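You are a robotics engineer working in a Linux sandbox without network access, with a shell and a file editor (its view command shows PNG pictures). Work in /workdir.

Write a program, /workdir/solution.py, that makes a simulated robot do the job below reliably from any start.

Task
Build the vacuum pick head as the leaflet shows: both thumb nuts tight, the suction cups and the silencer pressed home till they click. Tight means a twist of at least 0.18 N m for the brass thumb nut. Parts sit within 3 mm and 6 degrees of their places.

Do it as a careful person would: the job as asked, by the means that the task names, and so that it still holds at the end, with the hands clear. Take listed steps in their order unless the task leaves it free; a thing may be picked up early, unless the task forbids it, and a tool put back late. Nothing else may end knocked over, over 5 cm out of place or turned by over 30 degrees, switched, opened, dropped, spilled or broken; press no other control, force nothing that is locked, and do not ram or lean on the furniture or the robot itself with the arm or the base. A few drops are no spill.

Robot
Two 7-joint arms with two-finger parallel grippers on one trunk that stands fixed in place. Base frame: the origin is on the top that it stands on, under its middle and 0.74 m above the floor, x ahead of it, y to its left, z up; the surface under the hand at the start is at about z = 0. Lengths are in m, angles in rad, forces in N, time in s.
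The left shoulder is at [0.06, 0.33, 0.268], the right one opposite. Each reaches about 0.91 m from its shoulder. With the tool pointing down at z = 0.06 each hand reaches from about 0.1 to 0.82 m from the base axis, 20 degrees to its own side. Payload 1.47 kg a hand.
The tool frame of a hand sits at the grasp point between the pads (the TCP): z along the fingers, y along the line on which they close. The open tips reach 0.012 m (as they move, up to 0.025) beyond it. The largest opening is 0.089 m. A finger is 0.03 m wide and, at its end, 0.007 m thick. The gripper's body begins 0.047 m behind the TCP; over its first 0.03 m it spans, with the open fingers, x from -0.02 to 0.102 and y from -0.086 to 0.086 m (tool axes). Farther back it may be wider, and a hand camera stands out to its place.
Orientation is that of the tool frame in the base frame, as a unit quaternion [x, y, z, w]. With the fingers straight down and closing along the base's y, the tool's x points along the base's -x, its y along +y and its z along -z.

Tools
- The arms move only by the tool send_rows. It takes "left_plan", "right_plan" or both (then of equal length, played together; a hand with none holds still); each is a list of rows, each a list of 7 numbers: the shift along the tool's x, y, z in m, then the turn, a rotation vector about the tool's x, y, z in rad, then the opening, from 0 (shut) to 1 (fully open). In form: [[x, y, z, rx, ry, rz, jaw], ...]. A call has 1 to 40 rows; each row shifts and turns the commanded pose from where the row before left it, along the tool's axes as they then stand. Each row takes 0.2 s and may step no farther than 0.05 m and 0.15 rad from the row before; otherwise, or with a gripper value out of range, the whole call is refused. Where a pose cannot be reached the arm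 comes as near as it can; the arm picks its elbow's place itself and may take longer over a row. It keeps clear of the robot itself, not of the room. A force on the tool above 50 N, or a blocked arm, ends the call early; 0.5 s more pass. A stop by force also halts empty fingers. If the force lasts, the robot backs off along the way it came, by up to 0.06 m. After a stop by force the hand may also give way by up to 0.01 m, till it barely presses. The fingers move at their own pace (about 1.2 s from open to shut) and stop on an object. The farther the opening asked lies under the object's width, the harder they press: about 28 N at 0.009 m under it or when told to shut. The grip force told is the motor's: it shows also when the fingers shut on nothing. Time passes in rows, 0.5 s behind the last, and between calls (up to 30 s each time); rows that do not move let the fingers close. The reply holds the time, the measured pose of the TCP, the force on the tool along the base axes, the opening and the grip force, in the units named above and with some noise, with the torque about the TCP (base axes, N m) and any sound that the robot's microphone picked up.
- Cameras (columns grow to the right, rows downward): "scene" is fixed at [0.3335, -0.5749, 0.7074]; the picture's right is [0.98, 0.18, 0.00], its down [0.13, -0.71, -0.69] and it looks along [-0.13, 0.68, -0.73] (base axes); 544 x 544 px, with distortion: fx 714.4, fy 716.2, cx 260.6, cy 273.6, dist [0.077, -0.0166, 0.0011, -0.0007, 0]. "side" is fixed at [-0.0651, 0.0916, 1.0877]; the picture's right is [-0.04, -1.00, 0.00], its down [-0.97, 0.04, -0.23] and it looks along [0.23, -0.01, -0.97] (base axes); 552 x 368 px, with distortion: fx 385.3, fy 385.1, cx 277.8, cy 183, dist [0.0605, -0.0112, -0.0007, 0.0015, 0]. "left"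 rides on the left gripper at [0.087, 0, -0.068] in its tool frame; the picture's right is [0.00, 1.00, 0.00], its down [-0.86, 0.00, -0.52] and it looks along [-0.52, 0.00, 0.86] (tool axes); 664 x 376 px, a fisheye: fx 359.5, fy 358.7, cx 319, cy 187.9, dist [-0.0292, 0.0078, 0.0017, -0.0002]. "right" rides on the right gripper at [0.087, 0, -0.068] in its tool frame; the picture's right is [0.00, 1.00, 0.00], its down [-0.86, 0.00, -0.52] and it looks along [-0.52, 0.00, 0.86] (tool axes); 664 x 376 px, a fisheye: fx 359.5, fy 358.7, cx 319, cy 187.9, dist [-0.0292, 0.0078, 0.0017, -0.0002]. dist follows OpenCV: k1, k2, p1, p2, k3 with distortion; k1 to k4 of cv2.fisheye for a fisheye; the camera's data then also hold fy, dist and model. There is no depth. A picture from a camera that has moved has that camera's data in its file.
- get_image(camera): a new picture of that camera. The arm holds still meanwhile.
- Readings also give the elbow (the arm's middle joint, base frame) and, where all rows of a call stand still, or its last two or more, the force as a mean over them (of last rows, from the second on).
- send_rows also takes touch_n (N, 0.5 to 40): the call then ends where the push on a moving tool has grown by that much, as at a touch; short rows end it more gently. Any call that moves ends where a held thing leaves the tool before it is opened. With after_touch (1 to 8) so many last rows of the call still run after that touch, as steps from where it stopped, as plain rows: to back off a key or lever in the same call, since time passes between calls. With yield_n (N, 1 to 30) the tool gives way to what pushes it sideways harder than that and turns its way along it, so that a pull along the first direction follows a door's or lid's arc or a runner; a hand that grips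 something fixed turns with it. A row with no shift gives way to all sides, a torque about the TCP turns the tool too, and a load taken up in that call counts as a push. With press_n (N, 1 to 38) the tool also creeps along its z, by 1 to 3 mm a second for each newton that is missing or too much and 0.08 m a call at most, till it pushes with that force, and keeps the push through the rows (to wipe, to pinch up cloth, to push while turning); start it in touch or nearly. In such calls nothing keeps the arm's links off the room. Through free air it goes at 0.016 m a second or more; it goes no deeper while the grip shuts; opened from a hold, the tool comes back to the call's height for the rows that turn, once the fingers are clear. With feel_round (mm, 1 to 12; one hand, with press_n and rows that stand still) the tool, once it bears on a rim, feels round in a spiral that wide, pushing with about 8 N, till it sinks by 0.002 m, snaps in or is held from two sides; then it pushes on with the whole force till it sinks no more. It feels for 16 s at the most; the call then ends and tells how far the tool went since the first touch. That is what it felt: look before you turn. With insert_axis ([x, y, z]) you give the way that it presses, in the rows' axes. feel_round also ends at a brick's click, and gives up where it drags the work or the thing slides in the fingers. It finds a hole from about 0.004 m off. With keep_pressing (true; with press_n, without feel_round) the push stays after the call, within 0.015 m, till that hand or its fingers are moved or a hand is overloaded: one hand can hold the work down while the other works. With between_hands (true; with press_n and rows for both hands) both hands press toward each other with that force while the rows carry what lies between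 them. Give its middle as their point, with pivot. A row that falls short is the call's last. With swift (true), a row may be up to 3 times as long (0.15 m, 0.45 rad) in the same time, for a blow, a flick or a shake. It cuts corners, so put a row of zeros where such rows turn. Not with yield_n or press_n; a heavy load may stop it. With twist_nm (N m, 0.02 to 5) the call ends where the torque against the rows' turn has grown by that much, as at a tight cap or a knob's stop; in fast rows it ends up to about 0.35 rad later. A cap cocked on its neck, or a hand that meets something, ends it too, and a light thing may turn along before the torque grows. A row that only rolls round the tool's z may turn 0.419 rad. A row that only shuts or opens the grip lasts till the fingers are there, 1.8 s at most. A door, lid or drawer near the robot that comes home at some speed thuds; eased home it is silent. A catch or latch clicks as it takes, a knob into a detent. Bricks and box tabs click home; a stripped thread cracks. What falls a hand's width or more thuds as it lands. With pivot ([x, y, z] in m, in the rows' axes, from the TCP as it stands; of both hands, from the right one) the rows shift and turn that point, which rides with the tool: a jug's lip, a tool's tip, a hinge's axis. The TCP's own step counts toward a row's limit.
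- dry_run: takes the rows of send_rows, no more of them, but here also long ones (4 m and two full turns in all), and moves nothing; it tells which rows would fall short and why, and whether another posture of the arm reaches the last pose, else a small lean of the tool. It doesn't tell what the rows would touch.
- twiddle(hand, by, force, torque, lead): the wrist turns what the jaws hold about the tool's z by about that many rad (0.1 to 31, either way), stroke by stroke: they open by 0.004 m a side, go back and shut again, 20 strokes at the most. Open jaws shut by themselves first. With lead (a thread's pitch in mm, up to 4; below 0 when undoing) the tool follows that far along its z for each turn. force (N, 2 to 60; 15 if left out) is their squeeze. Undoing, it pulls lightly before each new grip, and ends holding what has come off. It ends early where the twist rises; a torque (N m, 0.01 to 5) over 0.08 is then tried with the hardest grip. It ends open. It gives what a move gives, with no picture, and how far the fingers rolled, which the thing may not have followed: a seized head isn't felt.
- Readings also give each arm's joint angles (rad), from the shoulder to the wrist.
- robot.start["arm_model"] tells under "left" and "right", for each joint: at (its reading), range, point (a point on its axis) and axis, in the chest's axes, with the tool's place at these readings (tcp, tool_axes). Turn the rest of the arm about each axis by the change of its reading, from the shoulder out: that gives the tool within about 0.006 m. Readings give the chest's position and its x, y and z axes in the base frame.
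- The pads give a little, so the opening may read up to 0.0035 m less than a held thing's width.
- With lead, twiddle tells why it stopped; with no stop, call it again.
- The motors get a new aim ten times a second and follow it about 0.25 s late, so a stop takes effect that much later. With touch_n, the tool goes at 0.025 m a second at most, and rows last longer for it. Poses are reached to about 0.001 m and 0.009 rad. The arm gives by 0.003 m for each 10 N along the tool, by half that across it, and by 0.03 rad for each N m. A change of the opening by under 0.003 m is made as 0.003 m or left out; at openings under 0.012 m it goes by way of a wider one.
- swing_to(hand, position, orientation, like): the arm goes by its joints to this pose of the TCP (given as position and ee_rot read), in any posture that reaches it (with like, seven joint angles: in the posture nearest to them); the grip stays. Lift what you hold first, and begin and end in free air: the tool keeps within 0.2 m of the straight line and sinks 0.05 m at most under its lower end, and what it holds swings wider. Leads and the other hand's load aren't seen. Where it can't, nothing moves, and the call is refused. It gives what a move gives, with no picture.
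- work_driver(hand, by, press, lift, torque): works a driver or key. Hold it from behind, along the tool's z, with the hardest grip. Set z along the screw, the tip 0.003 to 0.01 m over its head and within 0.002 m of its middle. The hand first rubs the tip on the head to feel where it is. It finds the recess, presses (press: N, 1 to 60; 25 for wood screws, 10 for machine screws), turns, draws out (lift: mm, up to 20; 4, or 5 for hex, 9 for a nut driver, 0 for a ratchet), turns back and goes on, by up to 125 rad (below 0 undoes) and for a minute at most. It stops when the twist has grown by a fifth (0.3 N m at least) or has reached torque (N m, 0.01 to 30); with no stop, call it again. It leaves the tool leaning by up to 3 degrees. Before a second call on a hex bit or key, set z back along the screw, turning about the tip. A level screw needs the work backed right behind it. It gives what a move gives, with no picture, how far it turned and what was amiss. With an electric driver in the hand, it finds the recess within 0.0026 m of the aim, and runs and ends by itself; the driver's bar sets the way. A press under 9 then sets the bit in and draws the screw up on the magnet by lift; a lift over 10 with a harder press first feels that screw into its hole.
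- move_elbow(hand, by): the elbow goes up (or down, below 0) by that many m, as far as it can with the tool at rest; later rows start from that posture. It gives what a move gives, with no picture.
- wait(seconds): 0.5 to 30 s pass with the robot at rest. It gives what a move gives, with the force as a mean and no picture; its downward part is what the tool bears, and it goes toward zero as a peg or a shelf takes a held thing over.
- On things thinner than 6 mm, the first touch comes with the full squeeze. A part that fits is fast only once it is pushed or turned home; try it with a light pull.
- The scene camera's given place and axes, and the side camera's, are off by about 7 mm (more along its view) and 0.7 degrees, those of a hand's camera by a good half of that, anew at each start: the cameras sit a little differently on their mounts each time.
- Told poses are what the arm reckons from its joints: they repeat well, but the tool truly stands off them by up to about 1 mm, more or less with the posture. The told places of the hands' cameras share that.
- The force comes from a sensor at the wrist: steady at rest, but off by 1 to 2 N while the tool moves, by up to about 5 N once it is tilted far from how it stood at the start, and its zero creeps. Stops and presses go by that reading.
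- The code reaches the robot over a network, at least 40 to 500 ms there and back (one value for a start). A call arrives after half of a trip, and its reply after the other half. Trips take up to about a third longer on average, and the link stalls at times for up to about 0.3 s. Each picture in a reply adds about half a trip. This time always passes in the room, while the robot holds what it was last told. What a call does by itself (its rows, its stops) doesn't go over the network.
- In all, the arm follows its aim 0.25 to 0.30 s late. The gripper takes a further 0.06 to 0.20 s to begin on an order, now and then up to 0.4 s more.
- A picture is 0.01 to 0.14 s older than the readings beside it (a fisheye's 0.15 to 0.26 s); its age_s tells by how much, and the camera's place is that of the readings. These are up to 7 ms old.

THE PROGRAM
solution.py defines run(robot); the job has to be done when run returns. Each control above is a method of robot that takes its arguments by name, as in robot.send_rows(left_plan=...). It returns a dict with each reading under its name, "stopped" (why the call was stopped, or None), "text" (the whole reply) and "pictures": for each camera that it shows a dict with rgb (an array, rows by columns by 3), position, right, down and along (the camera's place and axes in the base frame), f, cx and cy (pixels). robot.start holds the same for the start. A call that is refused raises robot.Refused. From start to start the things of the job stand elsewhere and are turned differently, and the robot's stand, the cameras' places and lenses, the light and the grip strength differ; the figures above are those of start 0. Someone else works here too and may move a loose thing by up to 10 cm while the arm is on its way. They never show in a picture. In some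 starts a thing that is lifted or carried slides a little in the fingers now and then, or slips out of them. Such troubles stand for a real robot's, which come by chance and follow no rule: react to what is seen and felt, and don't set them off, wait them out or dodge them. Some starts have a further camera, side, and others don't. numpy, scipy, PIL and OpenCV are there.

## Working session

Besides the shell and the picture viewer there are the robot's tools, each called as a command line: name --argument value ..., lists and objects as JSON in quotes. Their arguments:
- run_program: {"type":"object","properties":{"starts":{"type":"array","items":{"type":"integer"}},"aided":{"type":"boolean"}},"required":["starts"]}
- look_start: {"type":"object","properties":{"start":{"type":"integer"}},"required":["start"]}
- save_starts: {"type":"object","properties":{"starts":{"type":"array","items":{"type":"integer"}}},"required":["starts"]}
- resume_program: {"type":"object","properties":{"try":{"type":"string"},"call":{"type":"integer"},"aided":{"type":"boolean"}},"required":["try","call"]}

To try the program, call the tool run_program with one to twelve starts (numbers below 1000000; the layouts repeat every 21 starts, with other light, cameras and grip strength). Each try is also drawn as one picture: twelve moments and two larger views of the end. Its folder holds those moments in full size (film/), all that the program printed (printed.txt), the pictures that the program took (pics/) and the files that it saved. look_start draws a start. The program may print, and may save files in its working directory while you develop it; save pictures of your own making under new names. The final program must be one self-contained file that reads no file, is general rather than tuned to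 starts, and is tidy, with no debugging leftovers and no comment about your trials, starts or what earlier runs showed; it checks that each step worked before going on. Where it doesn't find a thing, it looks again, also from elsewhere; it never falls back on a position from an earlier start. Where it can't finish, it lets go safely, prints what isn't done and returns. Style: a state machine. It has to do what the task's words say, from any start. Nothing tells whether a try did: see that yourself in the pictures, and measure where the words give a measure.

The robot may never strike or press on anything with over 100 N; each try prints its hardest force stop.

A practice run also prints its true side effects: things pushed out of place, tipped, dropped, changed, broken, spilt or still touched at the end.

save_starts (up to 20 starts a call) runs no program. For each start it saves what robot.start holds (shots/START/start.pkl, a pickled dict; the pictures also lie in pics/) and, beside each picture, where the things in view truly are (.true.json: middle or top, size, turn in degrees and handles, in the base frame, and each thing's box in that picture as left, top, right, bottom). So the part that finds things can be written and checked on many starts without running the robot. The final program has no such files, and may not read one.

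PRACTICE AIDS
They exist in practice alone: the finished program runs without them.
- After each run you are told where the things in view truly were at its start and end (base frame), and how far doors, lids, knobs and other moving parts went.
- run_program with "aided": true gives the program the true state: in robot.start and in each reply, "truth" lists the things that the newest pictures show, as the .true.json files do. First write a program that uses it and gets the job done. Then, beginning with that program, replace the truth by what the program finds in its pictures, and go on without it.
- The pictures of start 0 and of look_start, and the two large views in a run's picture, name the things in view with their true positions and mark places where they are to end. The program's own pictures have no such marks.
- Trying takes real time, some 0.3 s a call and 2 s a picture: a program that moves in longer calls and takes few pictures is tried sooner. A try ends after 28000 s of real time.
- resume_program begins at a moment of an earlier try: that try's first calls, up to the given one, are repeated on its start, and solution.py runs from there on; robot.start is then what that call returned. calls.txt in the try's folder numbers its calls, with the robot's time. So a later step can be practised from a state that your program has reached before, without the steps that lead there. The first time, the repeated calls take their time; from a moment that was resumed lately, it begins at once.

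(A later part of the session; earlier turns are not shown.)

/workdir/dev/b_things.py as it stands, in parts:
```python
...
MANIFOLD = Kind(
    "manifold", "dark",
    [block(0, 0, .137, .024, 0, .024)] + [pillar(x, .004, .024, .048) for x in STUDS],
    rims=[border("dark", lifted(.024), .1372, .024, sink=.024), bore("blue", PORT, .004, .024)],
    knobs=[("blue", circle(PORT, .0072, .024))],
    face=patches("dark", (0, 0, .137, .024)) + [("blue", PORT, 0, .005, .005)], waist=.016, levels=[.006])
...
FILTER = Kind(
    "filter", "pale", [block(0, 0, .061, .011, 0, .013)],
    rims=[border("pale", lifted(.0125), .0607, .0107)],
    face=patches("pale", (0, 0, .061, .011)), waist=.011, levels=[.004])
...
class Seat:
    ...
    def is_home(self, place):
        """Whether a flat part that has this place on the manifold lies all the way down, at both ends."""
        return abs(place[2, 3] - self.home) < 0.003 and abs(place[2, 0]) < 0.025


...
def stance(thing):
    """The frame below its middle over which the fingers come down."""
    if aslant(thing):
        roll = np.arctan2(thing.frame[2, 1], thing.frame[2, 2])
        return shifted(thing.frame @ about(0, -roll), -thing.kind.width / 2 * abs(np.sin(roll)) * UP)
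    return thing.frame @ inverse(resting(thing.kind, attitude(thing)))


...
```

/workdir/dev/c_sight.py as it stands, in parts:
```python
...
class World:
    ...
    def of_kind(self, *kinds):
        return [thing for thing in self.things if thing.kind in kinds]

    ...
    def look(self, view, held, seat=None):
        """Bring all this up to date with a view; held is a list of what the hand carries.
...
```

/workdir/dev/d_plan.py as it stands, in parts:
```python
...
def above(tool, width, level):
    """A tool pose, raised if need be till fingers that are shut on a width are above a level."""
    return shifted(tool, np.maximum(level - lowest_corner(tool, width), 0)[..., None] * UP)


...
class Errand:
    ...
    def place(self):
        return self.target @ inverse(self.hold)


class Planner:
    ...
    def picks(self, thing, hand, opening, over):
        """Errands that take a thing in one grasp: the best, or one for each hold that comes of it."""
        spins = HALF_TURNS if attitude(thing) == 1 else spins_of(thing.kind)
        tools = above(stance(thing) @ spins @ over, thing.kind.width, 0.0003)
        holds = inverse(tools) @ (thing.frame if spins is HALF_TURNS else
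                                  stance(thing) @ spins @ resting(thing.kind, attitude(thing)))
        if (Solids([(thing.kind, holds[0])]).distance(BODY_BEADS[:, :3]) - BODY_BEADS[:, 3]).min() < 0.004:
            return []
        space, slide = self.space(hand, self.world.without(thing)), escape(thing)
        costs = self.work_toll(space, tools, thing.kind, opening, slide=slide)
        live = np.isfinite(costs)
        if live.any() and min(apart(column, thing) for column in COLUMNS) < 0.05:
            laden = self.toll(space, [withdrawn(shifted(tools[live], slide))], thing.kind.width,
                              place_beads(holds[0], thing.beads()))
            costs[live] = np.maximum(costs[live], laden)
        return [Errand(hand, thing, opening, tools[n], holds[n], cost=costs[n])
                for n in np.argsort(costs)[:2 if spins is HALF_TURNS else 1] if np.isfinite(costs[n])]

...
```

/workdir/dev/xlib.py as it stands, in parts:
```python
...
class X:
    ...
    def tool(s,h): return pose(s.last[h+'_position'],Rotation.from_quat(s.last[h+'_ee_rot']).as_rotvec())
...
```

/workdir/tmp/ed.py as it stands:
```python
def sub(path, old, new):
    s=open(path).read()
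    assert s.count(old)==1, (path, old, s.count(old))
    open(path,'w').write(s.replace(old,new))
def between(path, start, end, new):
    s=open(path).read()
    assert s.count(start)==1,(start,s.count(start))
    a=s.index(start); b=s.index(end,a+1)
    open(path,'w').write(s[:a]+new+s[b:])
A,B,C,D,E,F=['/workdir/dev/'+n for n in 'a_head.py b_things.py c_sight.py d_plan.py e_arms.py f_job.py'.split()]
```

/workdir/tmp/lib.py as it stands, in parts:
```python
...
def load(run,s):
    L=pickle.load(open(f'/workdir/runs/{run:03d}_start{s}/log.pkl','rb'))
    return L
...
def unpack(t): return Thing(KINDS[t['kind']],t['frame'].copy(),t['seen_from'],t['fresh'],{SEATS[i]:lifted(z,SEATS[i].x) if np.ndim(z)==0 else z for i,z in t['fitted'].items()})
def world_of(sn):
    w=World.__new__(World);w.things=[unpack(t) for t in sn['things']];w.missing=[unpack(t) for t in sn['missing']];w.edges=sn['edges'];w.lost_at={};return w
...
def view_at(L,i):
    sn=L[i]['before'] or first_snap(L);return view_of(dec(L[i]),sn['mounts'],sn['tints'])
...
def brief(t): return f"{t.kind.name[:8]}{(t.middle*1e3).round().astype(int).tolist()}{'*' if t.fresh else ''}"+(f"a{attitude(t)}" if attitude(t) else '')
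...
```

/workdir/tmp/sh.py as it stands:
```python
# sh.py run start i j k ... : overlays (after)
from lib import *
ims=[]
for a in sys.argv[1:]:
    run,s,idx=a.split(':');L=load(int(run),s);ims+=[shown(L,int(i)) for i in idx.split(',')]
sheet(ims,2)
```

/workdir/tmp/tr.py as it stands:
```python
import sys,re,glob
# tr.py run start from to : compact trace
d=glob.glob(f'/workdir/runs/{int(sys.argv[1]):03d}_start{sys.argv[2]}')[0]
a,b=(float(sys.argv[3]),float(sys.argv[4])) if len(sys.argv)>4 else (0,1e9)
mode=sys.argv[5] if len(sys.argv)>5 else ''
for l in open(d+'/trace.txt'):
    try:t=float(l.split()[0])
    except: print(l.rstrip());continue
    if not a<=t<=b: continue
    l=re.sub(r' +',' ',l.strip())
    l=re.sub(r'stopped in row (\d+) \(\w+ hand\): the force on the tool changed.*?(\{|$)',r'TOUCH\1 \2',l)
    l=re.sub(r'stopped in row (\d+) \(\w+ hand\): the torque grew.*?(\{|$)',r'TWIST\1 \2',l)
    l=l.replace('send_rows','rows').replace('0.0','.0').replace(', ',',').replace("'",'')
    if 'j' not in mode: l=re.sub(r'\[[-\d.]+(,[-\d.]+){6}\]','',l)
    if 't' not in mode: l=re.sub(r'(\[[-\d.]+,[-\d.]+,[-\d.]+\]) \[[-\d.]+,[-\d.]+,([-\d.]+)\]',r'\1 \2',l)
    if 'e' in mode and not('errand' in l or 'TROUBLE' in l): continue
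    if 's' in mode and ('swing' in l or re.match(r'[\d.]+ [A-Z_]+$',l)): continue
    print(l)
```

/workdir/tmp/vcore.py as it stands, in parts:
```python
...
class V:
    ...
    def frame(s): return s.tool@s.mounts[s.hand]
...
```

run_program --starts '[105,106,107,108,109,113,114,116,118,121,122,124]' --aided true

```text
start 105: the program ran to its end; ended at 974 s after 552 calls; force stops 0; side effects: none; picture: runs/018_start105/film.png
truly, at the start (base frame, m): sintered filter middle [0.086, 0.187, 0.007], turned 98.0 degrees; hard gasket middle [0.146, 0.509, 0.016], turned -104.0 degrees; cup plate middle [0.285, 0.414, 0.017], turned 62.0 degrees; brass thumb nut middle [0.329, -0.019, 0.008], turned -9.0 degrees; brass thumb nut middle [0.071, 0.05, 0.008], turned 70.0 degrees; suction cup middle [0.009, 0.226, 0.012], turned 172.0 degrees; suction cup middle [0.343, -0.138, 0.012], turned 131.0 degrees; suction cup middle [0.281, 0.267, 0.012], turned 166.0 degrees; suction cup middle [0.159, -0.252, 0.012], turned 103.0 degrees; suction cup middle [0.091, 0.023, 0.007], turned 29.0 degrees; plug-in silencer middle [0.079, -0.158, 0.02], turned -20.0 degrees; pick head leaflet middle [0.482, 0.109, 0.133], turned -94.0 degrees; peg board middle [0.25, -0.075, 0.011], turned -90.0 degrees; vacuum manifold middle [0.16, 0.234, 0.024], turned -90.0 degrees; plate rest middle [0.19, 0.498, 0.007], turned -104.0 degrees
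truly, at the end (base frame, m): sintered filter middle [0.264, 0.156, 0.021], turned -150.0 degrees; hard gasket middle [0.263, 0.155, 0.026], turned -150.0 degrees; cup plate middle [0.263, 0.156, 0.038], turned 30.0 degrees; brass thumb nut middle [0.348, 0.203, 0.044], turned -14.0 degrees; brass thumb nut middle [0.179, 0.108, 0.044], turned 49.0 degrees; suction cup middle [0.285, 0.168, 0.052], turned 109.0 degrees; suction cup middle [0.263, 0.156, 0.052], turned 160.0 degrees; suction cup middle [0.307, 0.18, 0.052], turned 165.0 degrees; suction cup middle [0.241, 0.143, 0.052], turned 116.0 degrees; suction cup middle [0.22, 0.131, 0.052], turned -138.0 degrees; plug-in silencer middle [0.136, 0.083, 0.035], turned -81.0 degrees
The pick head is built.
clock 973.5 pictures 57 cpu 69

start 106: the program ran to its end; ended at 695 s after 465 calls; force stops 0; side effects: none; picture: runs/018_start106/film.png
truly, at the start (base frame, m): sintered filter middle [0.029, -0.634, 0.007], turned 47.0 degrees; hard gasket middle [0.211, 0.042, 0.016], turned -73.0 degrees; cup plate middle [0.265, 0.109, 0.022], turned 120.0 degrees; brass thumb nut middle [0.059, -0.444, 0.008], turned -12.0 degrees; brass thumb nut middle [0.083, -0.497, 0.008], turned 74.0 degrees; suction cup middle [0.251, -0.654, 0.012], turned -31.0 degrees; suction cup middle [0.101, -0.222, 0.012], turned -8.0 degrees; suction cup middle [0.117, -0.672, 0.012], turned 9.0 degrees; suction cup middle [0.331, -0.317, 0.012], turned 12.0 degrees; suction cup middle [0.082, -0.615, 0.012], turned -77.0 degrees; plug-in silencer middle [0.22, -0.302, 0.02], turned -167.0 degrees; pick head leaflet middle [0.516, -0.243, 0.133], turned -93.0 degrees; plate rest middle [0.254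, 0.055, 0.007], turned -73.0 degrees; peg board middle [0.217, -0.632, 0.011], turned -97.0 degrees; vacuum manifold middle [0.16, -0.266, 0.024], turned -90.0 degrees
truly, at the end (base frame, m): sintered filter middle [0.257, -0.142, 0.021], turned -179.0 degrees; hard gasket middle [0.258, -0.142, 0.026], turned -179.0 degrees; cup plate middle [0.258, -0.142, 0.038], turned -179.0 degrees; brass thumb nut middle [0.355, -0.14, 0.044], turned 13.0 degrees; brass thumb nut middle [0.161, -0.144, 0.044], turned -160.0 degrees; suction cup middle [0.258, -0.142, 0.052], turned 134.0 degrees; suction cup middle [0.308, -0.142, 0.052], turned -50.0 degrees; suction cup middle [0.208, -0.143, 0.052], turned 25.0 degrees; suction cup middle [0.283, -0.142, 0.052], turned 14.0 degrees; suction cup middle [0.233, -0.143, 0.052], turned -62.0 degrees; plug-in silencer middle [0.112, -0.145, 0.035], turned -156.0 degrees
[114 p13] RELEASE: the filter is not home
[121 p14] INSPECT: no way is found to bring a filter to its seat
[128 p15] INSPECT: no way is found to bring a filter to its seat
[134 p16] INSPECT: no way is found to bring a filter to its seat
[141 p17] INSPECT: no way is found to bring a filter to its seat
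[240 p29] CARRY: the manifold does not show clearly
The pick head is built.
clock 695.0 pictures 55 cpu 76

start 107: the program ran to its end; ended at 651 s after 421 calls; force stops 0; side effects: none; picture: runs/018_start107/film.png
truly, at the start (base frame, m): sintered filter middle [0.128, -0.215, 0.007], turned -144.0 degrees; hard gasket middle [0.068, 0.528, 0.016], turned -72.0 degrees; cup plate middle [0.13, 0.606, 0.023], turned -85.0 degrees; brass thumb nut middle [0.377, -0.107, 0.008], turned 59.0 degrees; brass thumb nut middle [0.036, 0.186, 0.008], turned 118.0 degrees; suction cup middle [0.241, -0.233, 0.012], turned 48.0 degrees; suction cup middle [0.228, 0.153, 0.012], turned -111.0 degrees; suction cup middle [0.338, -0.191, 0.012], turned -91.0 degrees; suction cup middle [0.071, 0.107, 0.012], turned 89.0 degrees; suction cup middle [0.224, 0.204, 0.012], turned 138.0 degrees; plug-in silencer middle [0.197, 0.023, 0.02], turned 168.0 degrees; pick head leaflet middle [0.453, 0.262, 0.133], turned -78.0 degrees; peg board middle [0.25, -0.075, 0.011], turned -90.0 degrees; plate rest middle [0.111, 0.543, 0.007], turned -72.0 degrees; vacuum manifold middle [0.16, 0.235, 0.024], turned -90.0 degrees
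truly, at the end (base frame, m): sintered filter middle [0.425, -0.153, 0.021], turned -105.0 degrees; hard gasket middle [0.425, -0.154, 0.026], turned -105.0 degrees; cup plate middle [0.425, -0.154, 0.038], turned 75.0 degrees; brass thumb nut middle [0.45, -0.061, 0.044], turned 53.0 degrees; brass thumb nut middle [0.4, -0.248, 0.044], turned -25.0 degrees; suction cup middle [0.432, -0.129, 0.052], turned 32.0 degrees; suction cup middle [0.425, -0.154, 0.052], turned -111.0 degrees; suction cup middle [0.438, -0.105, 0.052], turned -106.0 degrees; suction cup middle [0.412, -0.202, 0.052], turned 0.0 degrees; suction cup middle [0.419, -0.178, 0.052], turned 122.0 degrees; plug-in silencer middle [0.388, -0.296, 0.035], turned 109.0 degrees
[81 p8] GRASP: a move was cut short
The pick head is built.
clock 650.8 pictures 45 cpu 41

start 108: the program ran to its end; ended at 779 s after 488 calls; force stops 0; side effects: none; picture: runs/018_start108/film.png
truly, at the start (base frame, m): sintered filter middle [0.078, 0.139, 0.007], turned -96.0 degrees; hard gasket middle [0.027, 0.544, 0.016], turned -81.0 degrees; cup plate middle [0.196, 0.53, 0.01], turned 126.0 degrees; brass thumb nut middle [0.346, 0.025, 0.008], turned -5.0 degrees; brass thumb nut middle [0.242, 0.197, 0.008], turned -164.0 degrees; suction cup middle [0.026, 0.1, 0.012], turned 113.0 degrees; suction cup middle [0.337, 0.311, 0.012], turned 30.0 degrees; suction cup middle [0.007, 0.183, 0.012], turned -136.0 degrees; suction cup middle [0.207, -0.224, 0.012], turned 1.0 degrees; suction cup middle [0.02, -0.143, 0.012], turned 19.0 degrees; plug-in silencer middle [0.073, -0.02, 0.02], turned -38.0 degrees; pick head leaflet middle [0.529, 0.207, 0.133], turned -98.0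 degrees; peg board middle [0.25, -0.075, 0.011], turned -90.0 degrees; plate rest middle [0.072, 0.551, 0.007], turned -81.0 degrees; vacuum manifold middle [0.16, 0.235, 0.024], turned -90.0 degrees
truly, at the end (base frame, m): sintered filter middle [0.341, -0.204, 0.021], turned -90.0 degrees; hard gasket middle [0.341, -0.203, 0.026], turned -90.0 degrees; cup plate middle [0.341, -0.203, 0.038], turned 90.0 degrees; brass thumb nut middle [0.341, -0.301, 0.044], turned 17.0 degrees; brass thumb nut middle [0.34, -0.107, 0.044], turned -153.0 degrees; suction cup middle [0.341, -0.203, 0.052], turned -160.0 degrees; suction cup middle [0.34, -0.153, 0.052], turned -59.0 degrees; suction cup middle [0.34, -0.178, 0.052], turned -122.0 degrees; suction cup middle [0.341, -0.253, 0.052], turned 30.0 degrees; suction cup middle [0.341, -0.228, 0.052], turned 96.0 degrees; plug-in silencer middle [0.34, -0.058, 0.035], turned -24.0 degrees
[144 p13] RELEASE: the filter is not home
[151 p14] INSPECT: no way is found to bring a filter to its seat
[252 p22] GRASP: the fingers shut on 0.0000 m instead of the thumb nut
The pick head is built.
clock 779.2 pictures 51 cpu 47

start 109: the program ran to its end; ended at 923 s after 503 calls; force stops 0; side effects: none; picture: runs/018_start109/film.png
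truly, at the start (base frame, m): sintered filter middle [0.07, -0.193, 0.007], turned 97.0 degrees; hard gasket middle [0.112, 0.555, 0.016], turned -81.0 degrees; cup plate middle [0.261, 0.401, 0.018], turned -84.0 degrees; brass thumb nut middle [0.323, 0.124, 0.008], turned -91.0 degrees; brass thumb nut middle [0.056, 0.076, 0.008], turned 73.0 degrees; suction cup middle [0.319, -0.186, 0.012], turned -167.0 degrees; suction cup middle [0.3, -0.033, 0.012], turned 25.0 degrees; suction cup middle [0.253, 0.153, 0.012], turned 45.0 degrees; suction cup middle [0.178, -0.238, 0.012], turned 131.0 degrees; suction cup middle [0.228, -0.202, 0.028], turned 4.0 degrees; plug-in silencer middle [0.219, 0.088, 0.02], turned -151.0 degrees; pick head leaflet middle [0.489, 0.2, 0.133], turned -87.0 degrees; vacuum manifold middle [0.16, 0.234, 0.024], turned -90.0 degrees; peg board middle [0.233, -0.088, 0.011], turned -88.0 degrees
truly, at the end (base frame, m): sintered filter middle [0.389, -0.158, 0.021], turned -60.0 degrees; hard gasket middle [0.389, -0.158, 0.026], turned 119.0 degrees; cup plate middle [0.389, -0.158, 0.038], turned 119.0 degrees; brass thumb nut middle [0.341, -0.073, 0.044], turned -156.0 degrees; brass thumb nut middle [0.436, -0.242, 0.044], turned 179.0 degrees; suction cup middle [0.364, -0.115, 0.052], turned -153.0 degrees; suction cup middle [0.377, -0.137, 0.052], turned -6.0 degrees; suction cup middle [0.413, -0.202, 0.052], turned 30.0 degrees; suction cup middle [0.401, -0.18, 0.052], turned 131.0 degrees; suction cup middle [0.389, -0.158, 0.052], turned 33.0 degrees; plug-in silencer middle [0.46, -0.285, 0.035], turned -90.0 degrees
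[179 p16] RELEASE: the filter is not home
[488 p30] CARRY: the thumb nut is not in the fingers
The pick head is built.
clock 922.4 pictures 53 cpu 61

start 113: the program ran to its end; ended at 800 s after 462 calls; force stops 0; side effects: none; picture: runs/018_start113/film.png
truly, at the start (base frame, m): sintered filter middle [0.076, -0.07, 0.007], turned -86.0 degrees; hard gasket middle [0.157, 0.56, 0.016], turned -113.0 degrees; cup plate middle [0.24, 0.525, 0.024], turned -113.0 degrees; brass thumb nut middle [0.081, -0.178, 0.008], turned 162.0 degrees; brass thumb nut middle [0.071, 0.048, 0.008], turned 129.0 degrees; suction cup middle [0.032, -0.067, 0.012], turned -1.0 degrees; suction cup middle [0.185, -0.043, 0.012], turned 41.0 degrees; suction cup middle [0.279, 0.129, 0.012], turned -56.0 degrees; suction cup middle [0.254, -0.272, 0.012], turned -178.0 degrees; suction cup middle [0.303, -0.189, 0.012], turned 70.0 degrees; plug-in silencer middle [0.12, -0.068, 0.02], turned -75.0 degrees; pick head leaflet middle [0.486, 0.136, 0.133], turned -97.0 degrees; peg board middle [0.25, -0.075, 0.011], turned -90.0 degrees; plate rest middle [0.198, 0.542, 0.007], turned -113.0 degrees
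truly, at the end (base frame, m): sintered filter middle [0.244, 0.17, 0.021], turned 45.0 degrees; hard gasket middle [0.245, 0.17, 0.026], turned -135.0 degrees; cup plate middle [0.244, 0.169, 0.038], turned -135.0 degrees; brass thumb nut middle [0.313, 0.238, 0.044], turned -123.0 degrees; brass thumb nut middle [0.176, 0.101, 0.044], turned 85.0 degrees; suction cup middle [0.244, 0.169, 0.052], turned 103.0 degrees; suction cup middle [0.262, 0.187, 0.052], turned -2.0 degrees; suction cup middle [0.279, 0.205, 0.052], turned -59.0 degrees; suction cup middle [0.209, 0.134, 0.052], turned 167.0 degrees; suction cup middle [0.227, 0.151, 0.052], turned 116.0 degrees; plug-in silencer middle [0.141, 0.066, 0.035], turned -75.0 degrees
[88 p8] CARRY: the manifold is not in the fingers
The pick head is built.
clock 800.1 pictures 48 cpu 65

start 114: the program ran to its end; ended at 785 s after 486 calls; force stops 0; side effects: none; picture: runs/018_start114/film.png
truly, at the start (base frame, m): sintered filter middle [0.351, -0.102, 0.007], turned 60.0 degrees; hard gasket middle [0.147, 0.57, 0.016], turned -92.0 degrees; cup plate middle [0.245, 0.531, 0.024], turned 78.0 degrees; brass thumb nut middle [0.11, 0.032, 0.008], turned -51.0 degrees; brass thumb nut middle [0.136, -0.032, 0.008], turned -165.0 degrees; suction cup middle [0.349, 0.204, 0.012], turned 151.0 degrees; suction cup middle [0.223, -0.172, 0.012], turned 50.0 degrees; suction cup middle [-0.037, 0.121, 0.012], turned -118.0 degrees; suction cup middle [0.203, -0.068, 0.012], turned -90.0 degrees; suction cup middle [0.338, -0.112, 0.025], turned -102.0 degrees; plug-in silencer middle [0.136, -0.226, 0.02], turned -114.0 degrees; pick head leaflet middle [0.496, 0.334, 0.133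], turned -86.0 degrees; peg board middle [0.257, -0.062, 0.011], turned -90.0 degrees; vacuum manifold middle [0.16, 0.235, 0.024], turned -90.0 degrees
truly, at the end (base frame, m): sintered filter middle [0.307, 0.142, 0.021], turned 119.0 degrees; hard gasket middle [0.307, 0.142, 0.026], turned -61.0 degrees; cup plate middle [0.307, 0.142, 0.038], turned -61.0 degrees; brass thumb nut middle [0.354, 0.057, 0.044], turned -11.0 degrees; brass thumb nut middle [0.26, 0.227, 0.044], turned 136.0 degrees; suction cup middle [0.283, 0.186, 0.052], turned 135.0 degrees; suction cup middle [0.319, 0.12, 0.052], turned 138.0 degrees; suction cup middle [0.331, 0.098, 0.052], turned -149.0 degrees; suction cup middle [0.295, 0.164, 0.052], turned 29.0 degrees; suction cup middle [0.307, 0.142, 0.052], turned -104.0 degrees; plug-in silencer middle [0.378, 0.015, 0.035], turned -101.0 degrees
[156 p16] RELEASE: the filter is not home
[267 p24] GRASP: the fingers shut on 0.0000 m instead of the thumb nut
The pick head is built.
clock 784.7 pictures 53 cpu 73

start 116: the program ran to its end; ended at 803 s after 501 calls; force stops 0; side effects: none; picture: runs/018_start116/film.png
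truly, at the start (base frame, m): sintered filter middle [0.028, 0.161, 0.007], turned -107.0 degrees; hard gasket middle [0.039, 0.569, 0.016], turned -80.0 degrees; cup plate middle [0.145, 0.562, 0.024], turned 88.0 degrees; brass thumb nut middle [0.079, 0.053, 0.008], turned -105.0 degrees; brass thumb nut middle [0.308, 0.106, 0.008], turned -174.0 degrees; suction cup middle [0.077, 0.051, 0.028], turned -140.0 degrees; suction cup middle [0.083, -0.047, 0.012], turned 33.0 degrees; suction cup middle [0.301, -0.084, 0.012], turned 148.0 degrees; suction cup middle [0.223, -0.006, 0.028], turned 72.0 degrees; suction cup middle [0.346, 0.06, 0.012], turned 155.0 degrees; plug-in silencer middle [0.165, -0.17, 0.02], turned -126.0 degrees; pick head leaflet middle [0.507, 0.345, 0.133], turned -103.0 degrees; peg board middle [0.23, -0.111, 0.011], turned -90.0 degrees; vacuum manifold middle [0.16, 0.234, 0.024], turned -90.0 degrees
truly, at the end (base frame, m): sintered filter middle [0.366, -0.121, 0.021], turned -119.0 degrees; hard gasket middle [0.366, -0.121, 0.026], turned -119.0 degrees; cup plate middle [0.366, -0.12, 0.038], turned 61.0 degrees; brass thumb nut middle [0.414, -0.036, 0.044], turned 117.0 degrees; brass thumb nut middle [0.319, -0.205, 0.044], turned -161.0 degrees; suction cup middle [0.379, -0.098, 0.052], turned 162.0 degrees; suction cup middle [0.391, -0.076, 0.052], turned -12.0 degrees; suction cup middle [0.354, -0.142, 0.052], turned 134.0 degrees; suction cup middle [0.366, -0.12, 0.052], turned 43.0 degrees; suction cup middle [0.342, -0.164, 0.052], turned 97.0 degrees; plug-in silencer middle [0.438, 0.007, 0.035], turned -110.0 degrees
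[389 p29] GRASP: a move was cut short
The pick head is built.
clock 802.7 pictures 58 cpu 62

start 118: the program ran to its end; ended at 830 s after 457 calls; force stops 0; side effects: none; picture: runs/018_start118/film.png
truly, at the start (base frame, m): sintered filter middle [0.06, -0.496, 0.007], turned 52.0 degrees; hard gasket middle [0.11, 0.109, 0.016], turned -81.0 degrees; cup plate middle [0.231, 0.168, 0.023], turned -92.0 degrees; brass thumb nut middle [0.26, -0.169, 0.008], turned 9.0 degrees; brass thumb nut middle [0.33, -0.378, 0.008], turned 5.0 degrees; suction cup middle [-0.011, -0.219, 0.012], turned -82.0 degrees; suction cup middle [0.105, -0.234, 0.012], turned -57.0 degrees; suction cup middle [0.146, -0.415, 0.012], turned 83.0 degrees; suction cup middle [0.301, -0.537, 0.012], turned -148.0 degrees; suction cup middle [0.265, -0.634, 0.012], turned -96.0 degrees; plug-in silencer middle [0.302, -0.612, 0.02], turned 57.0 degrees; pick head leaflet middle [0.468, -0.187, 0.133], turned -90.0 degrees; peg board middle [0.232, -0.499, 0.011], turned -90.0 degrees; vacuum manifold middle [0.16, -0.165, 0.024], turned -90.0 degrees
truly, at the end (base frame, m): sintered filter middle [0.327, 0.122, 0.021], turned 75.0 degrees; hard gasket middle [0.327, 0.122, 0.026], turned -106.0 degrees; cup plate middle [0.327, 0.122, 0.038], turned -105.0 degrees; brass thumb nut middle [0.353, 0.216, 0.044], turned -24.0 degrees; brass thumb nut middle [0.302, 0.029, 0.044], turned 66.0 degrees; suction cup middle [0.334, 0.146, 0.052], turned -71.0 degrees; suction cup middle [0.341, 0.17, 0.052], turned 168.0 degrees; suction cup middle [0.327, 0.122, 0.052], turned -123.0 degrees; suction cup middle [0.321, 0.098, 0.052], turned -121.0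 degrees; suction cup middle [0.314, 0.073, 0.052], turned -15.0 degrees; plug-in silencer middle [0.289, -0.018, 0.035], turned 72.0 degrees
The pick head is built.
clock 829.7 pictures 46 cpu 57

start 121: the program ran to its end; ended at 850 s after 559 calls; force stops 0; side effects: none; picture: runs/018_start121/film.png
truly, at the start (base frame, m): sintered filter middle [0.121, -0.716, 0.007], turned 48.0 degrees; hard gasket middle [0.129, 0.064, 0.016], turned -97.0 degrees; cup plate middle [0.238, 0.085, 0.024], turned 86.0 degrees; brass thumb nut middle [0.059, -0.246, 0.008], turned -69.0 degrees; brass thumb nut middle [0.117, -0.562, 0.008], turned 72.0 degrees; suction cup middle [0.114, -0.25, 0.012], turned -13.0 degrees; suction cup middle [0.211, -0.717, 0.012], turned 39.0 degrees; suction cup middle [0.229, -0.716, 0.012], turned 97.0 degrees; suction cup middle [0.336, -0.683, 0.012], turned -23.0 degrees; suction cup middle [0.043, -0.647, 0.012], turned -44.0 degrees; plug-in silencer middle [0.058, -0.496, 0.02], turned -152.0 degrees; pick head leaflet middle [0.429, -0.135, 0.133], turned -103.0 degrees; plate rest middle [0.173, 0.059, 0.007], turned -97.0 degrees; peg board middle [0.243, -0.547, 0.011], turned -98.0 degrees
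truly, at the end (base frame, m): sintered filter middle [0.317, 0.176, 0.021], turned 90.0 degrees; hard gasket middle [0.318, 0.176, 0.026], turned 89.0 degrees; cup plate middle [0.318, 0.176, 0.038], turned 89.0 degrees; brass thumb nut middle [0.319, 0.272, 0.044], turned -166.0 degrees; brass thumb nut middle [0.317, 0.078, 0.044], turned 142.0 degrees; suction cup middle [0.317, 0.126, 0.052], turned -134.0 degrees; suction cup middle [0.318, 0.201, 0.052], turned -65.0 degrees; suction cup middle [0.318, 0.226, 0.052], turned 63.0 degrees; suction cup middle [0.318, 0.151, 0.052], turned 109.0 degrees; suction cup middle [0.318, 0.176, 0.052], turned 45.0 degrees; plug-in silencer middle [0.319, 0.321, 0.035], turned -122.0 degrees
[155 p15] RELEASE: the filter is not home
[162 p16] INSPECT: no way is found to bring a filter to its seat
[182 p19] CARRY: the manifold does not show clearly
[350 p27] INSPECT: no way is found to bring a thumb nut to its seat
[357 p28] INSPECT: no way is found to bring a thumb nut to its seat
[362 p29] INSPECT: no way is found to bring a thumb nut to its seat
The pick head is built.
clock 849.7 pictures 64 cpu 68

start 122: the program ran to its end; ended at 909 s after 580 calls; force stops 0; side effects: none; picture: runs/018_start122/film.png
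truly, at the start (base frame, m): sintered filter middle [0.217, 0.207, 0.007], turned 95.0 degrees; hard gasket middle [0.058, 0.548, 0.016], turned -63.0 degrees; cup plate middle [0.171, 0.628, 0.021], turned -58.0 degrees; brass thumb nut middle [0.157, -0.087, 0.008], turned 115.0 degrees; brass thumb nut middle [0.386, -0.162, 0.008], turned 24.0 degrees; suction cup middle [0.247, 0.3, 0.012], turned -128.0 degrees; suction cup middle [0.267, 0.101, 0.012], turned 180.0 degrees; suction cup middle [0.312, 0.056, 0.012], turned -114.0 degrees; suction cup middle [0.267, 0.197, 0.012], turned 151.0 degrees; suction cup middle [0.009, -0.146, 0.012], turned -179.0 degrees; plug-in silencer middle [0.343, -0.041, 0.02], turned 167.0 degrees; pick head leaflet middle [0.404, 0.306, 0.133], turned -90.0 degrees; peg board middle [0.25, -0.075, 0.011], turned -90.0 degrees; plate rest middle [0.098, 0.568, 0.007], turned -63.0 degrees
truly, at the end (base frame, m): sintered filter middle [0.32, -0.194, 0.021], turned 89.0 degrees; hard gasket middle [0.319, -0.193, 0.026], turned -91.0 degrees; cup plate middle [0.318, -0.193, 0.038], turned -91.0 degrees; brass thumb nut middle [0.317, -0.291, 0.044], turned 171.0 degrees; brass thumb nut middle [0.32, -0.097, 0.044], turned -70.0 degrees; suction cup middle [0.317, -0.243, 0.052], turned 8.0 degrees; suction cup middle [0.318, -0.193, 0.052], turned -151.0 degrees; suction cup middle [0.319, -0.168, 0.052], turned -114.0 degrees; suction cup middle [0.318, -0.218, 0.052], turned -180.0 degrees; suction cup middle [0.319, -0.143, 0.052], turned -121.0 degrees; plug-in silencer middle [0.317, -0.34, 0.035], turned -80.0 degrees
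[285 p23] CARRY: the manifold does not show clearly
[716 p45] INSERT: the silencer is not in the fingers
[736 p47] SET_DOWN: a move was cut short
[762 p49] CARRY: the silencer is not in the fingers
[863 p57] GRASP: a move was cut short
The pick head is built.
clock 909.0 pictures 61 cpu 77

start 124: the program ran to its end; ended at 676 s after 453 calls; force stops 0; side effects: none; picture: runs/018_start124/film.png
truly, at the start (base frame, m): sintered filter middle [0.087, 0.634, 0.007], turned -84.0 degrees; hard gasket middle [0.201, -0.105, 0.016], turned 100.0 degrees; cup plate middle [0.327, -0.041, 0.01], turned -83.0 degrees; brass thumb nut middle [-0.008, 0.186, 0.008], turned -156.0 degrees; brass thumb nut middle [0.261, 0.318, 0.008], turned -152.0 degrees; suction cup middle [0.317, 0.614, 0.012], turned 86.0 degrees; suction cup middle [0.247, 0.659, 0.012], turned 94.0 degrees; suction cup middle [0.003, 0.231, 0.012], turned -161.0 degrees; suction cup middle [0.173, 0.637, 0.028], turned 31.0 degrees; suction cup middle [0.137, 0.67, 0.012], turned -82.0 degrees; plug-in silencer middle [0.025, 0.516, 0.02], turned 133.0 degrees; peg board middle [0.186, 0.576, 0.011], turned 87.0 degrees; plate rest middle [0.157, -0.113, 0.007], turned 100.0 degrees; vacuum manifold middle [0.19, 0.215, 0.024], turned 90.0 degrees
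truly, at the end (base frame, m): sintered filter middle [0.245, 0.136, 0.021], turned -119.0 degrees; hard gasket middle [0.246, 0.135, 0.026], turned 61.0 degrees; cup plate middle [0.246, 0.136, 0.038], turned -119.0 degrees; brass thumb nut middle [0.292, 0.221, 0.044], turned -116.0 degrees; brass thumb nut middle [0.198, 0.051, 0.044], turned 178.0 degrees; suction cup middle [0.234, 0.114, 0.052], turned 13.0 degrees; suction cup middle [0.258, 0.158, 0.052], turned -24.0 degrees; suction cup middle [0.222, 0.092, 0.052], turned -117.0 degrees; suction cup middle [0.246, 0.136, 0.052], turned -88.0 degrees; suction cup middle [0.27, 0.179, 0.052], turned 162.0 degrees; plug-in silencer middle [0.316, 0.264, 0.035], turned 134.0 degrees
[486 p31] CARRY: the manifold does not show clearly
The pick head is built.
clock 676.0 pictures 49 cpu 55
```

```bash
cd /workdir/tmp && export OMP_NUM_THREADS=1
cp -r ../dev ../dev_bak_0620; python tr.py 18 106 95 150 s | cut -c1-200; python - <<'E'
from lib import *
for s,ii in ((106,(12,13,14,15,16,17,18)),(108,(12,13,14,15)),(109,(15,16,17)),(114,(15,16,17)),(121,(14,15,16,17))):
    L=load(18,s)
    for i in ii:
        l=L[i];w=world_of(l['after']);m=w.of_kind(MANIFOLD)[0]
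        print(s,i,[(t['centre'],t['tilt']) for t in l['truth'] if t['name']=='sintered filter'],m.fresh,[(round(p[2,3],4),round(p[2,0],3)) for p in m.fitted.values()],[brief(t) for t in w.of_kind(FILTER)],l['after']['todo'])
E
```

```text
96.6 rows r 4 [.0290 -0.6339 .0476] [-0.4,-0.1,0.2] .0 .0377 
98.2 rows r 5 {touch_n: 4} [.0289 -0.6340 .0273] [-0.4,.0,0.2] .0 .0377 
99.6 rows r 1 [.0290 -0.6337 .0277] [-0.3,0.1,0.5] .0 .0215 
101.0 rows r 4 [.0292 -0.6335 0.1131] [-0.5,0.2,0.4] .0 .0215 
105.2 picture 12
107.9 rows r 6 [0.2625 -0.1406 .0647] [-0.6,0.1,0.3] .0 .0215 
110.4 rows r 8 {touch_n: 3} [0.2629 -0.1403 .0494] [-0.1,0.1,0.5] .0 .0215  TOUCH8 
110.4 off filter in its pocket [.0,0.4,-6.4]
111.6 rows r 1 [0.2628 -0.1403 .0494] [-0.2,.0,0.2] .0 .0377 
113.0 rows r 4 [0.2629 -0.1406 0.1343] [-0.1,-0.1,0.2] .0 .0377 
114.1 picture 13
114.1 TROUBLE RELEASE the filter is not home
116.9 picture 14
121.0 rows r 1 [0.2370 -0.1402 0.1523] [-0.3,0.2,0.1] .01 .0887 
121.0 TROUBLE INSPECT no way is found to bring a filter to its seat
123.1 picture 15
128.0 TROUBLE INSPECT no way is found to bring a filter to its seat
130.1 picture 16
133.6 TROUBLE INSPECT no way is found to bring a filter to its seat
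135.7 picture 17
140.8 TROUBLE INSPECT no way is found to bring a filter to its seat
142.9 picture 18
142.9 errand right gasket att 0 -> gasket over the studs cost 1.8 open .064 lean -0 [0.2115 .0408 .0288] [0.2646 -0.1402 .0239] cpu 1.3
148.5 rows r 1 [0.2115 .0413 0.1139] [-0.2,0.1,0.3] .01 .0641 
149.6 picture 19
149.6 errand right gasket att 0 -> gasket over the studs cost 1.5 open .064 lean 0 [0.2112 .0418 .0285] [0.2646 -0.1402 .0239] cpu 1.0
106 12 [([0.263, -0.216, 0.105], 0)] True [] [] 11
106 13 [([0.262, -0.14, 0.021], 0)] True [(np.float64(0.0154), np.float64(0.026))] [] 11
106 14 [([0.262, -0.14, 0.021], 0)] True [(np.float64(0.0154), np.float64(0.026))] [] 11
106 15 [([0.262, -0.14, 0.021], 0)] True [(np.float64(0.0154), np.float64(0.031))] [] 11
106 16 [([0.262, -0.14, 0.021], 0)] True [(np.float64(0.0147), np.float64(0.028))] [] 11
106 17 [([0.262, -0.14, 0.021], 0)] True [(np.float64(0.0132), np.float64(0.031))] [] 11
106 18 [([0.262, -0.14, 0.021], 0)] True [(np.float64(0.0145), np.float64(0.0))] [] 10
108 12 [([0.264, -0.206, 0.106], 0)] True [] [] 11
108 13 [([0.341, -0.205, 0.021], 0)] True [(np.float64(0.015), np.float64(0.041))] [] 11
108 14 [([0.341, -0.205, 0.021], 0)] True [(np.float64(0.0149), np.float64(0.041))] [] 11
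108 15 [([0.341, -0.205, 0.021], 0)] True [(np.float64(0.0145), np.float64(0.0))] [] 10
109 15 [([0.322, -0.196, 0.105], 0)] True [] [] 11
109 16 [([0.388, -0.159, 0.021], 0)] True [(np.float64(0.0155), np.float64(0.028))] [] 11
109 17 [([0.388, -0.159, 0.021], 0)] True [(np.float64(0.0145), np.float64(0.0))] [] 10
114 15 [([0.241, 0.102, 0.106], 0)] True [] [] 11
114 16 [([0.307, 0.143, 0.021], 0)] True [(np.float64(0.0154), np.float64(-0.027))] [] 11
114 17 [([0.307, 0.143, 0.021], 0)] True [(np.float64(0.0145), np.float64(0.0))] [] 10
121 14 [([0.396, 0.175, 0.106], 0)] True [] [] 11
121 15 [([0.319, 0.177, 0.021], 0)] True [(np.float64(0.0157), np.float64(0.029))] [] 11
121 16 [([0.319, 0.177, 0.021], 0)] True [(np.float64(0.0156), np.float64(0.03))] [] 11
121 17 [([0.319, 0.177, 0.021], 0)] True [(np.float64(0.0145), np.float64(0.0))] [] 10
```

```bash
cd /workdir/tmp && export OMP_NUM_THREADS=1 && python sh.py 18:106:13,14 18:108:13 18:109:16 18:114:16 18:121:15
```

```text
(no output)
```

View /workdir/tmp/m.png

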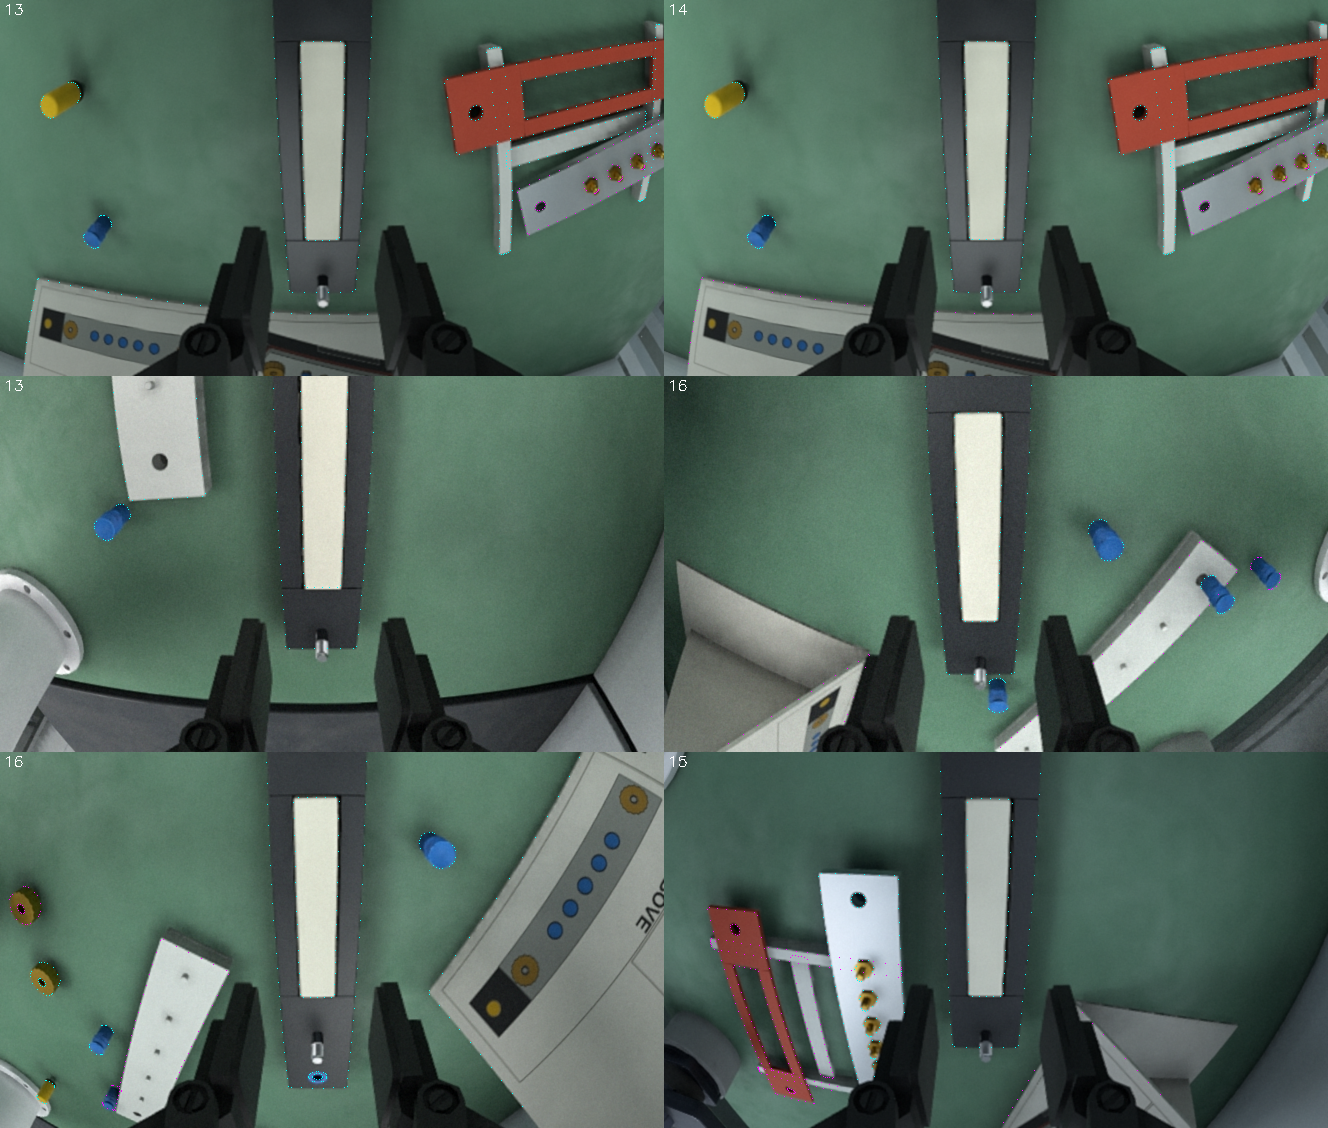

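```bash
cd /workdir/tmp && export OMP_NUM_THREADS=1 && python - <<'E'
from ed import *
sub(B,'''        return abs(place[2, 3] - self.home) < 0.003 and abs(place[2, 0]) < 0.025''','''        return abs(place[2, 3] - self.home) + abs(place[2, 0]) * 0.86 * self.kind.half_length < 0.0048''')
sub(D,'''        tools = above(stance(thing) @ spins @ over, thing.kind.width, 0.0003)
''','''        floor = 0.0003 if thing in self.world.things else MANIFOLD.top + 0.002
        tools = above(stance(thing) @ spins @ over, thing.kind.width, floor)
''')
E
python sh.py 18:106:29,30 18:121:19 18:122:23 18:124:31,32; cat > t59.py <<'E'
# why was the manifold not fresh
from lib import *
import lib
ff=lib.fit_flat
def ff2(thing,*a):
    r=ff(thing,*a)
    if thing.kind is MANIFOLD: print('   q',round(r.quality,2),'shown',round(r.shown,2),'count',round(r.count,1),r.frame[:2,3].round(4))
    return r
lib.fit_flat=ff2
for a in sys.argv[1:]:
    run,s,i=a.split(':');L=load(int(run),s);i=int(i);sn=L[i]['before'];v=view_at(L,i);w=world_of(sn);held=[]
    if sn['held']: held=[unpack(sn['held'])];held[0].frame=v.tool@L[i]['after']['hold']
    print(a,w.of_kind(MANIFOLD)[0].frame[:2,3].round(4),[t['centre'] for t in L[i]['truth'] if t['name']=='vacuum manifold']);w.look(v,held);print(w.of_kind(MANIFOLD)[0].fresh)
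E
python t59.py 18:106:29 18:121:19 18:122:23 18:124:31
```

```text
18:106:29 [ 0.2347 -0.1457] [[0.239, -0.14, 0.024]]
   q 0.49 shown 0.88 count 95.1 [ 0.2392 -0.1418]
   q 0.06 shown 0.88 count 94.5 [ 0.2384 -0.1558]
   q 0.07 shown 0.88 count 94.1 [ 0.2292 -0.1439]
   q 0.12 shown 0.88 count 94.5 [ 0.2324 -0.1415]
   q 0.32 shown 0.87 count 95.0 [ 0.2372 -0.1403]
   q 0.52 shown 0.88 count 95.2 [ 0.2394 -0.1412]
   q 0.31 shown 0.88 count 95.0 [ 0.2393 -0.1443]
   q 0.25 shown 0.88 count 94.9 [ 0.239  -0.1456]
   q 0.33 shown 0.87 count 91.9 [ 0.264  -0.1404]
   q 0.1 shown 0.87 count 95.3 [ 0.2333 -0.1403]
   q 0.03 shown 0.62 count 67.1 [ 0.2557 -0.1073]
   q 0.29 shown 0.87 count 93.7 [ 0.2891 -0.1406]
False
18:121:19 [0.3194 0.2015] [[0.32, 0.201, 0.024]]
   q 0.53 shown 0.2 count 11.0 [0.3186 0.2014]
   q 0.24 shown 0.14 count 8.0 [0.3086 0.2016]
   q 0.53 shown 0.2 count 11.0 [0.3187 0.2031]
   q 0.53 shown 0.2 count 11.0 [0.3187 0.2031]
   q 0.53 shown 0.2 count 11.0 [0.3196 0.2013]
   q 0.53 shown 0.2 count 11.0 [0.3195 0.2032]
   q 0.07 shown 0.25 count 14.1 [0.3188 0.198 ]
   q 0.53 shown 0.2 count 11.0 [0.3185 0.2014]
   q 0.53 shown 0.2 count 11.0 [0.3186 0.2014]
   q 0.44 shown 0.2 count 11.0 [0.3187 0.1524]
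   q 0.08 shown 0.3 count 16.9 [0.3184 0.2356]
   q 0.12 shown 0.42 count 22.5 [0.3187 0.1245]
False
18:122:23 [ 0.3201 -0.2185] [[0.321, -0.219, 0.024]]
   q 0.55 shown 0.24 count 27.2 [ 0.3201 -0.2179]
   q 0.1 shown 0.23 count 24.2 [ 0.3255 -0.2193]
   q 0.12 shown 0.22 count 24.8 [ 0.3202 -0.2229]
   q 0.12 shown 0.22 count 24.8 [ 0.3202 -0.2229]
   q 0.09 shown 0.31 count 34.8 [ 0.3142 -0.2193]
   q 0.43 shown 0.25 count 28.3 [ 0.3194 -0.2142]
   q 0.41 shown 0.25 count 27.6 [ 0.3202 -0.2142]
   q 0.15 shown 0.22 count 26.3 [ 0.3225 -0.218 ]
False
18:124:31 [0.2597 0.1568] [[0.258, 0.157, 0.024]]
   q 0.52 shown 0.58 count 65.8 [0.259  0.1562]
   q 0.1 shown 0.57 count 64.7 [0.2557 0.1612]
   q 0.24 shown 0.58 count 66.1 [0.2615 0.1606]
   q 0.4 shown 0.58 count 65.6 [0.2609 0.1584]
   q 0.04 shown 0.59 count 67.1 [0.2656 0.1556]
   q 0.39 shown 0.58 count 65.5 [0.2596 0.1544]
   q 0.49 shown 0.58 count 65.8 [0.2587 0.1558]
   q 0.33 shown 0.56 count 64.2 [0.257  0.1565]
   q 0.55 shown 0.58 count 65.5 [0.2594 0.1569]
   q 0.54 shown 0.54 count 63.6 [0.235  0.1136]
   q 0.21 shown 0.7 count 75.1 [0.2815 0.1963]
   q 0.23 shown 0.49 count 58.5 [0.2224 0.0912]
False
```

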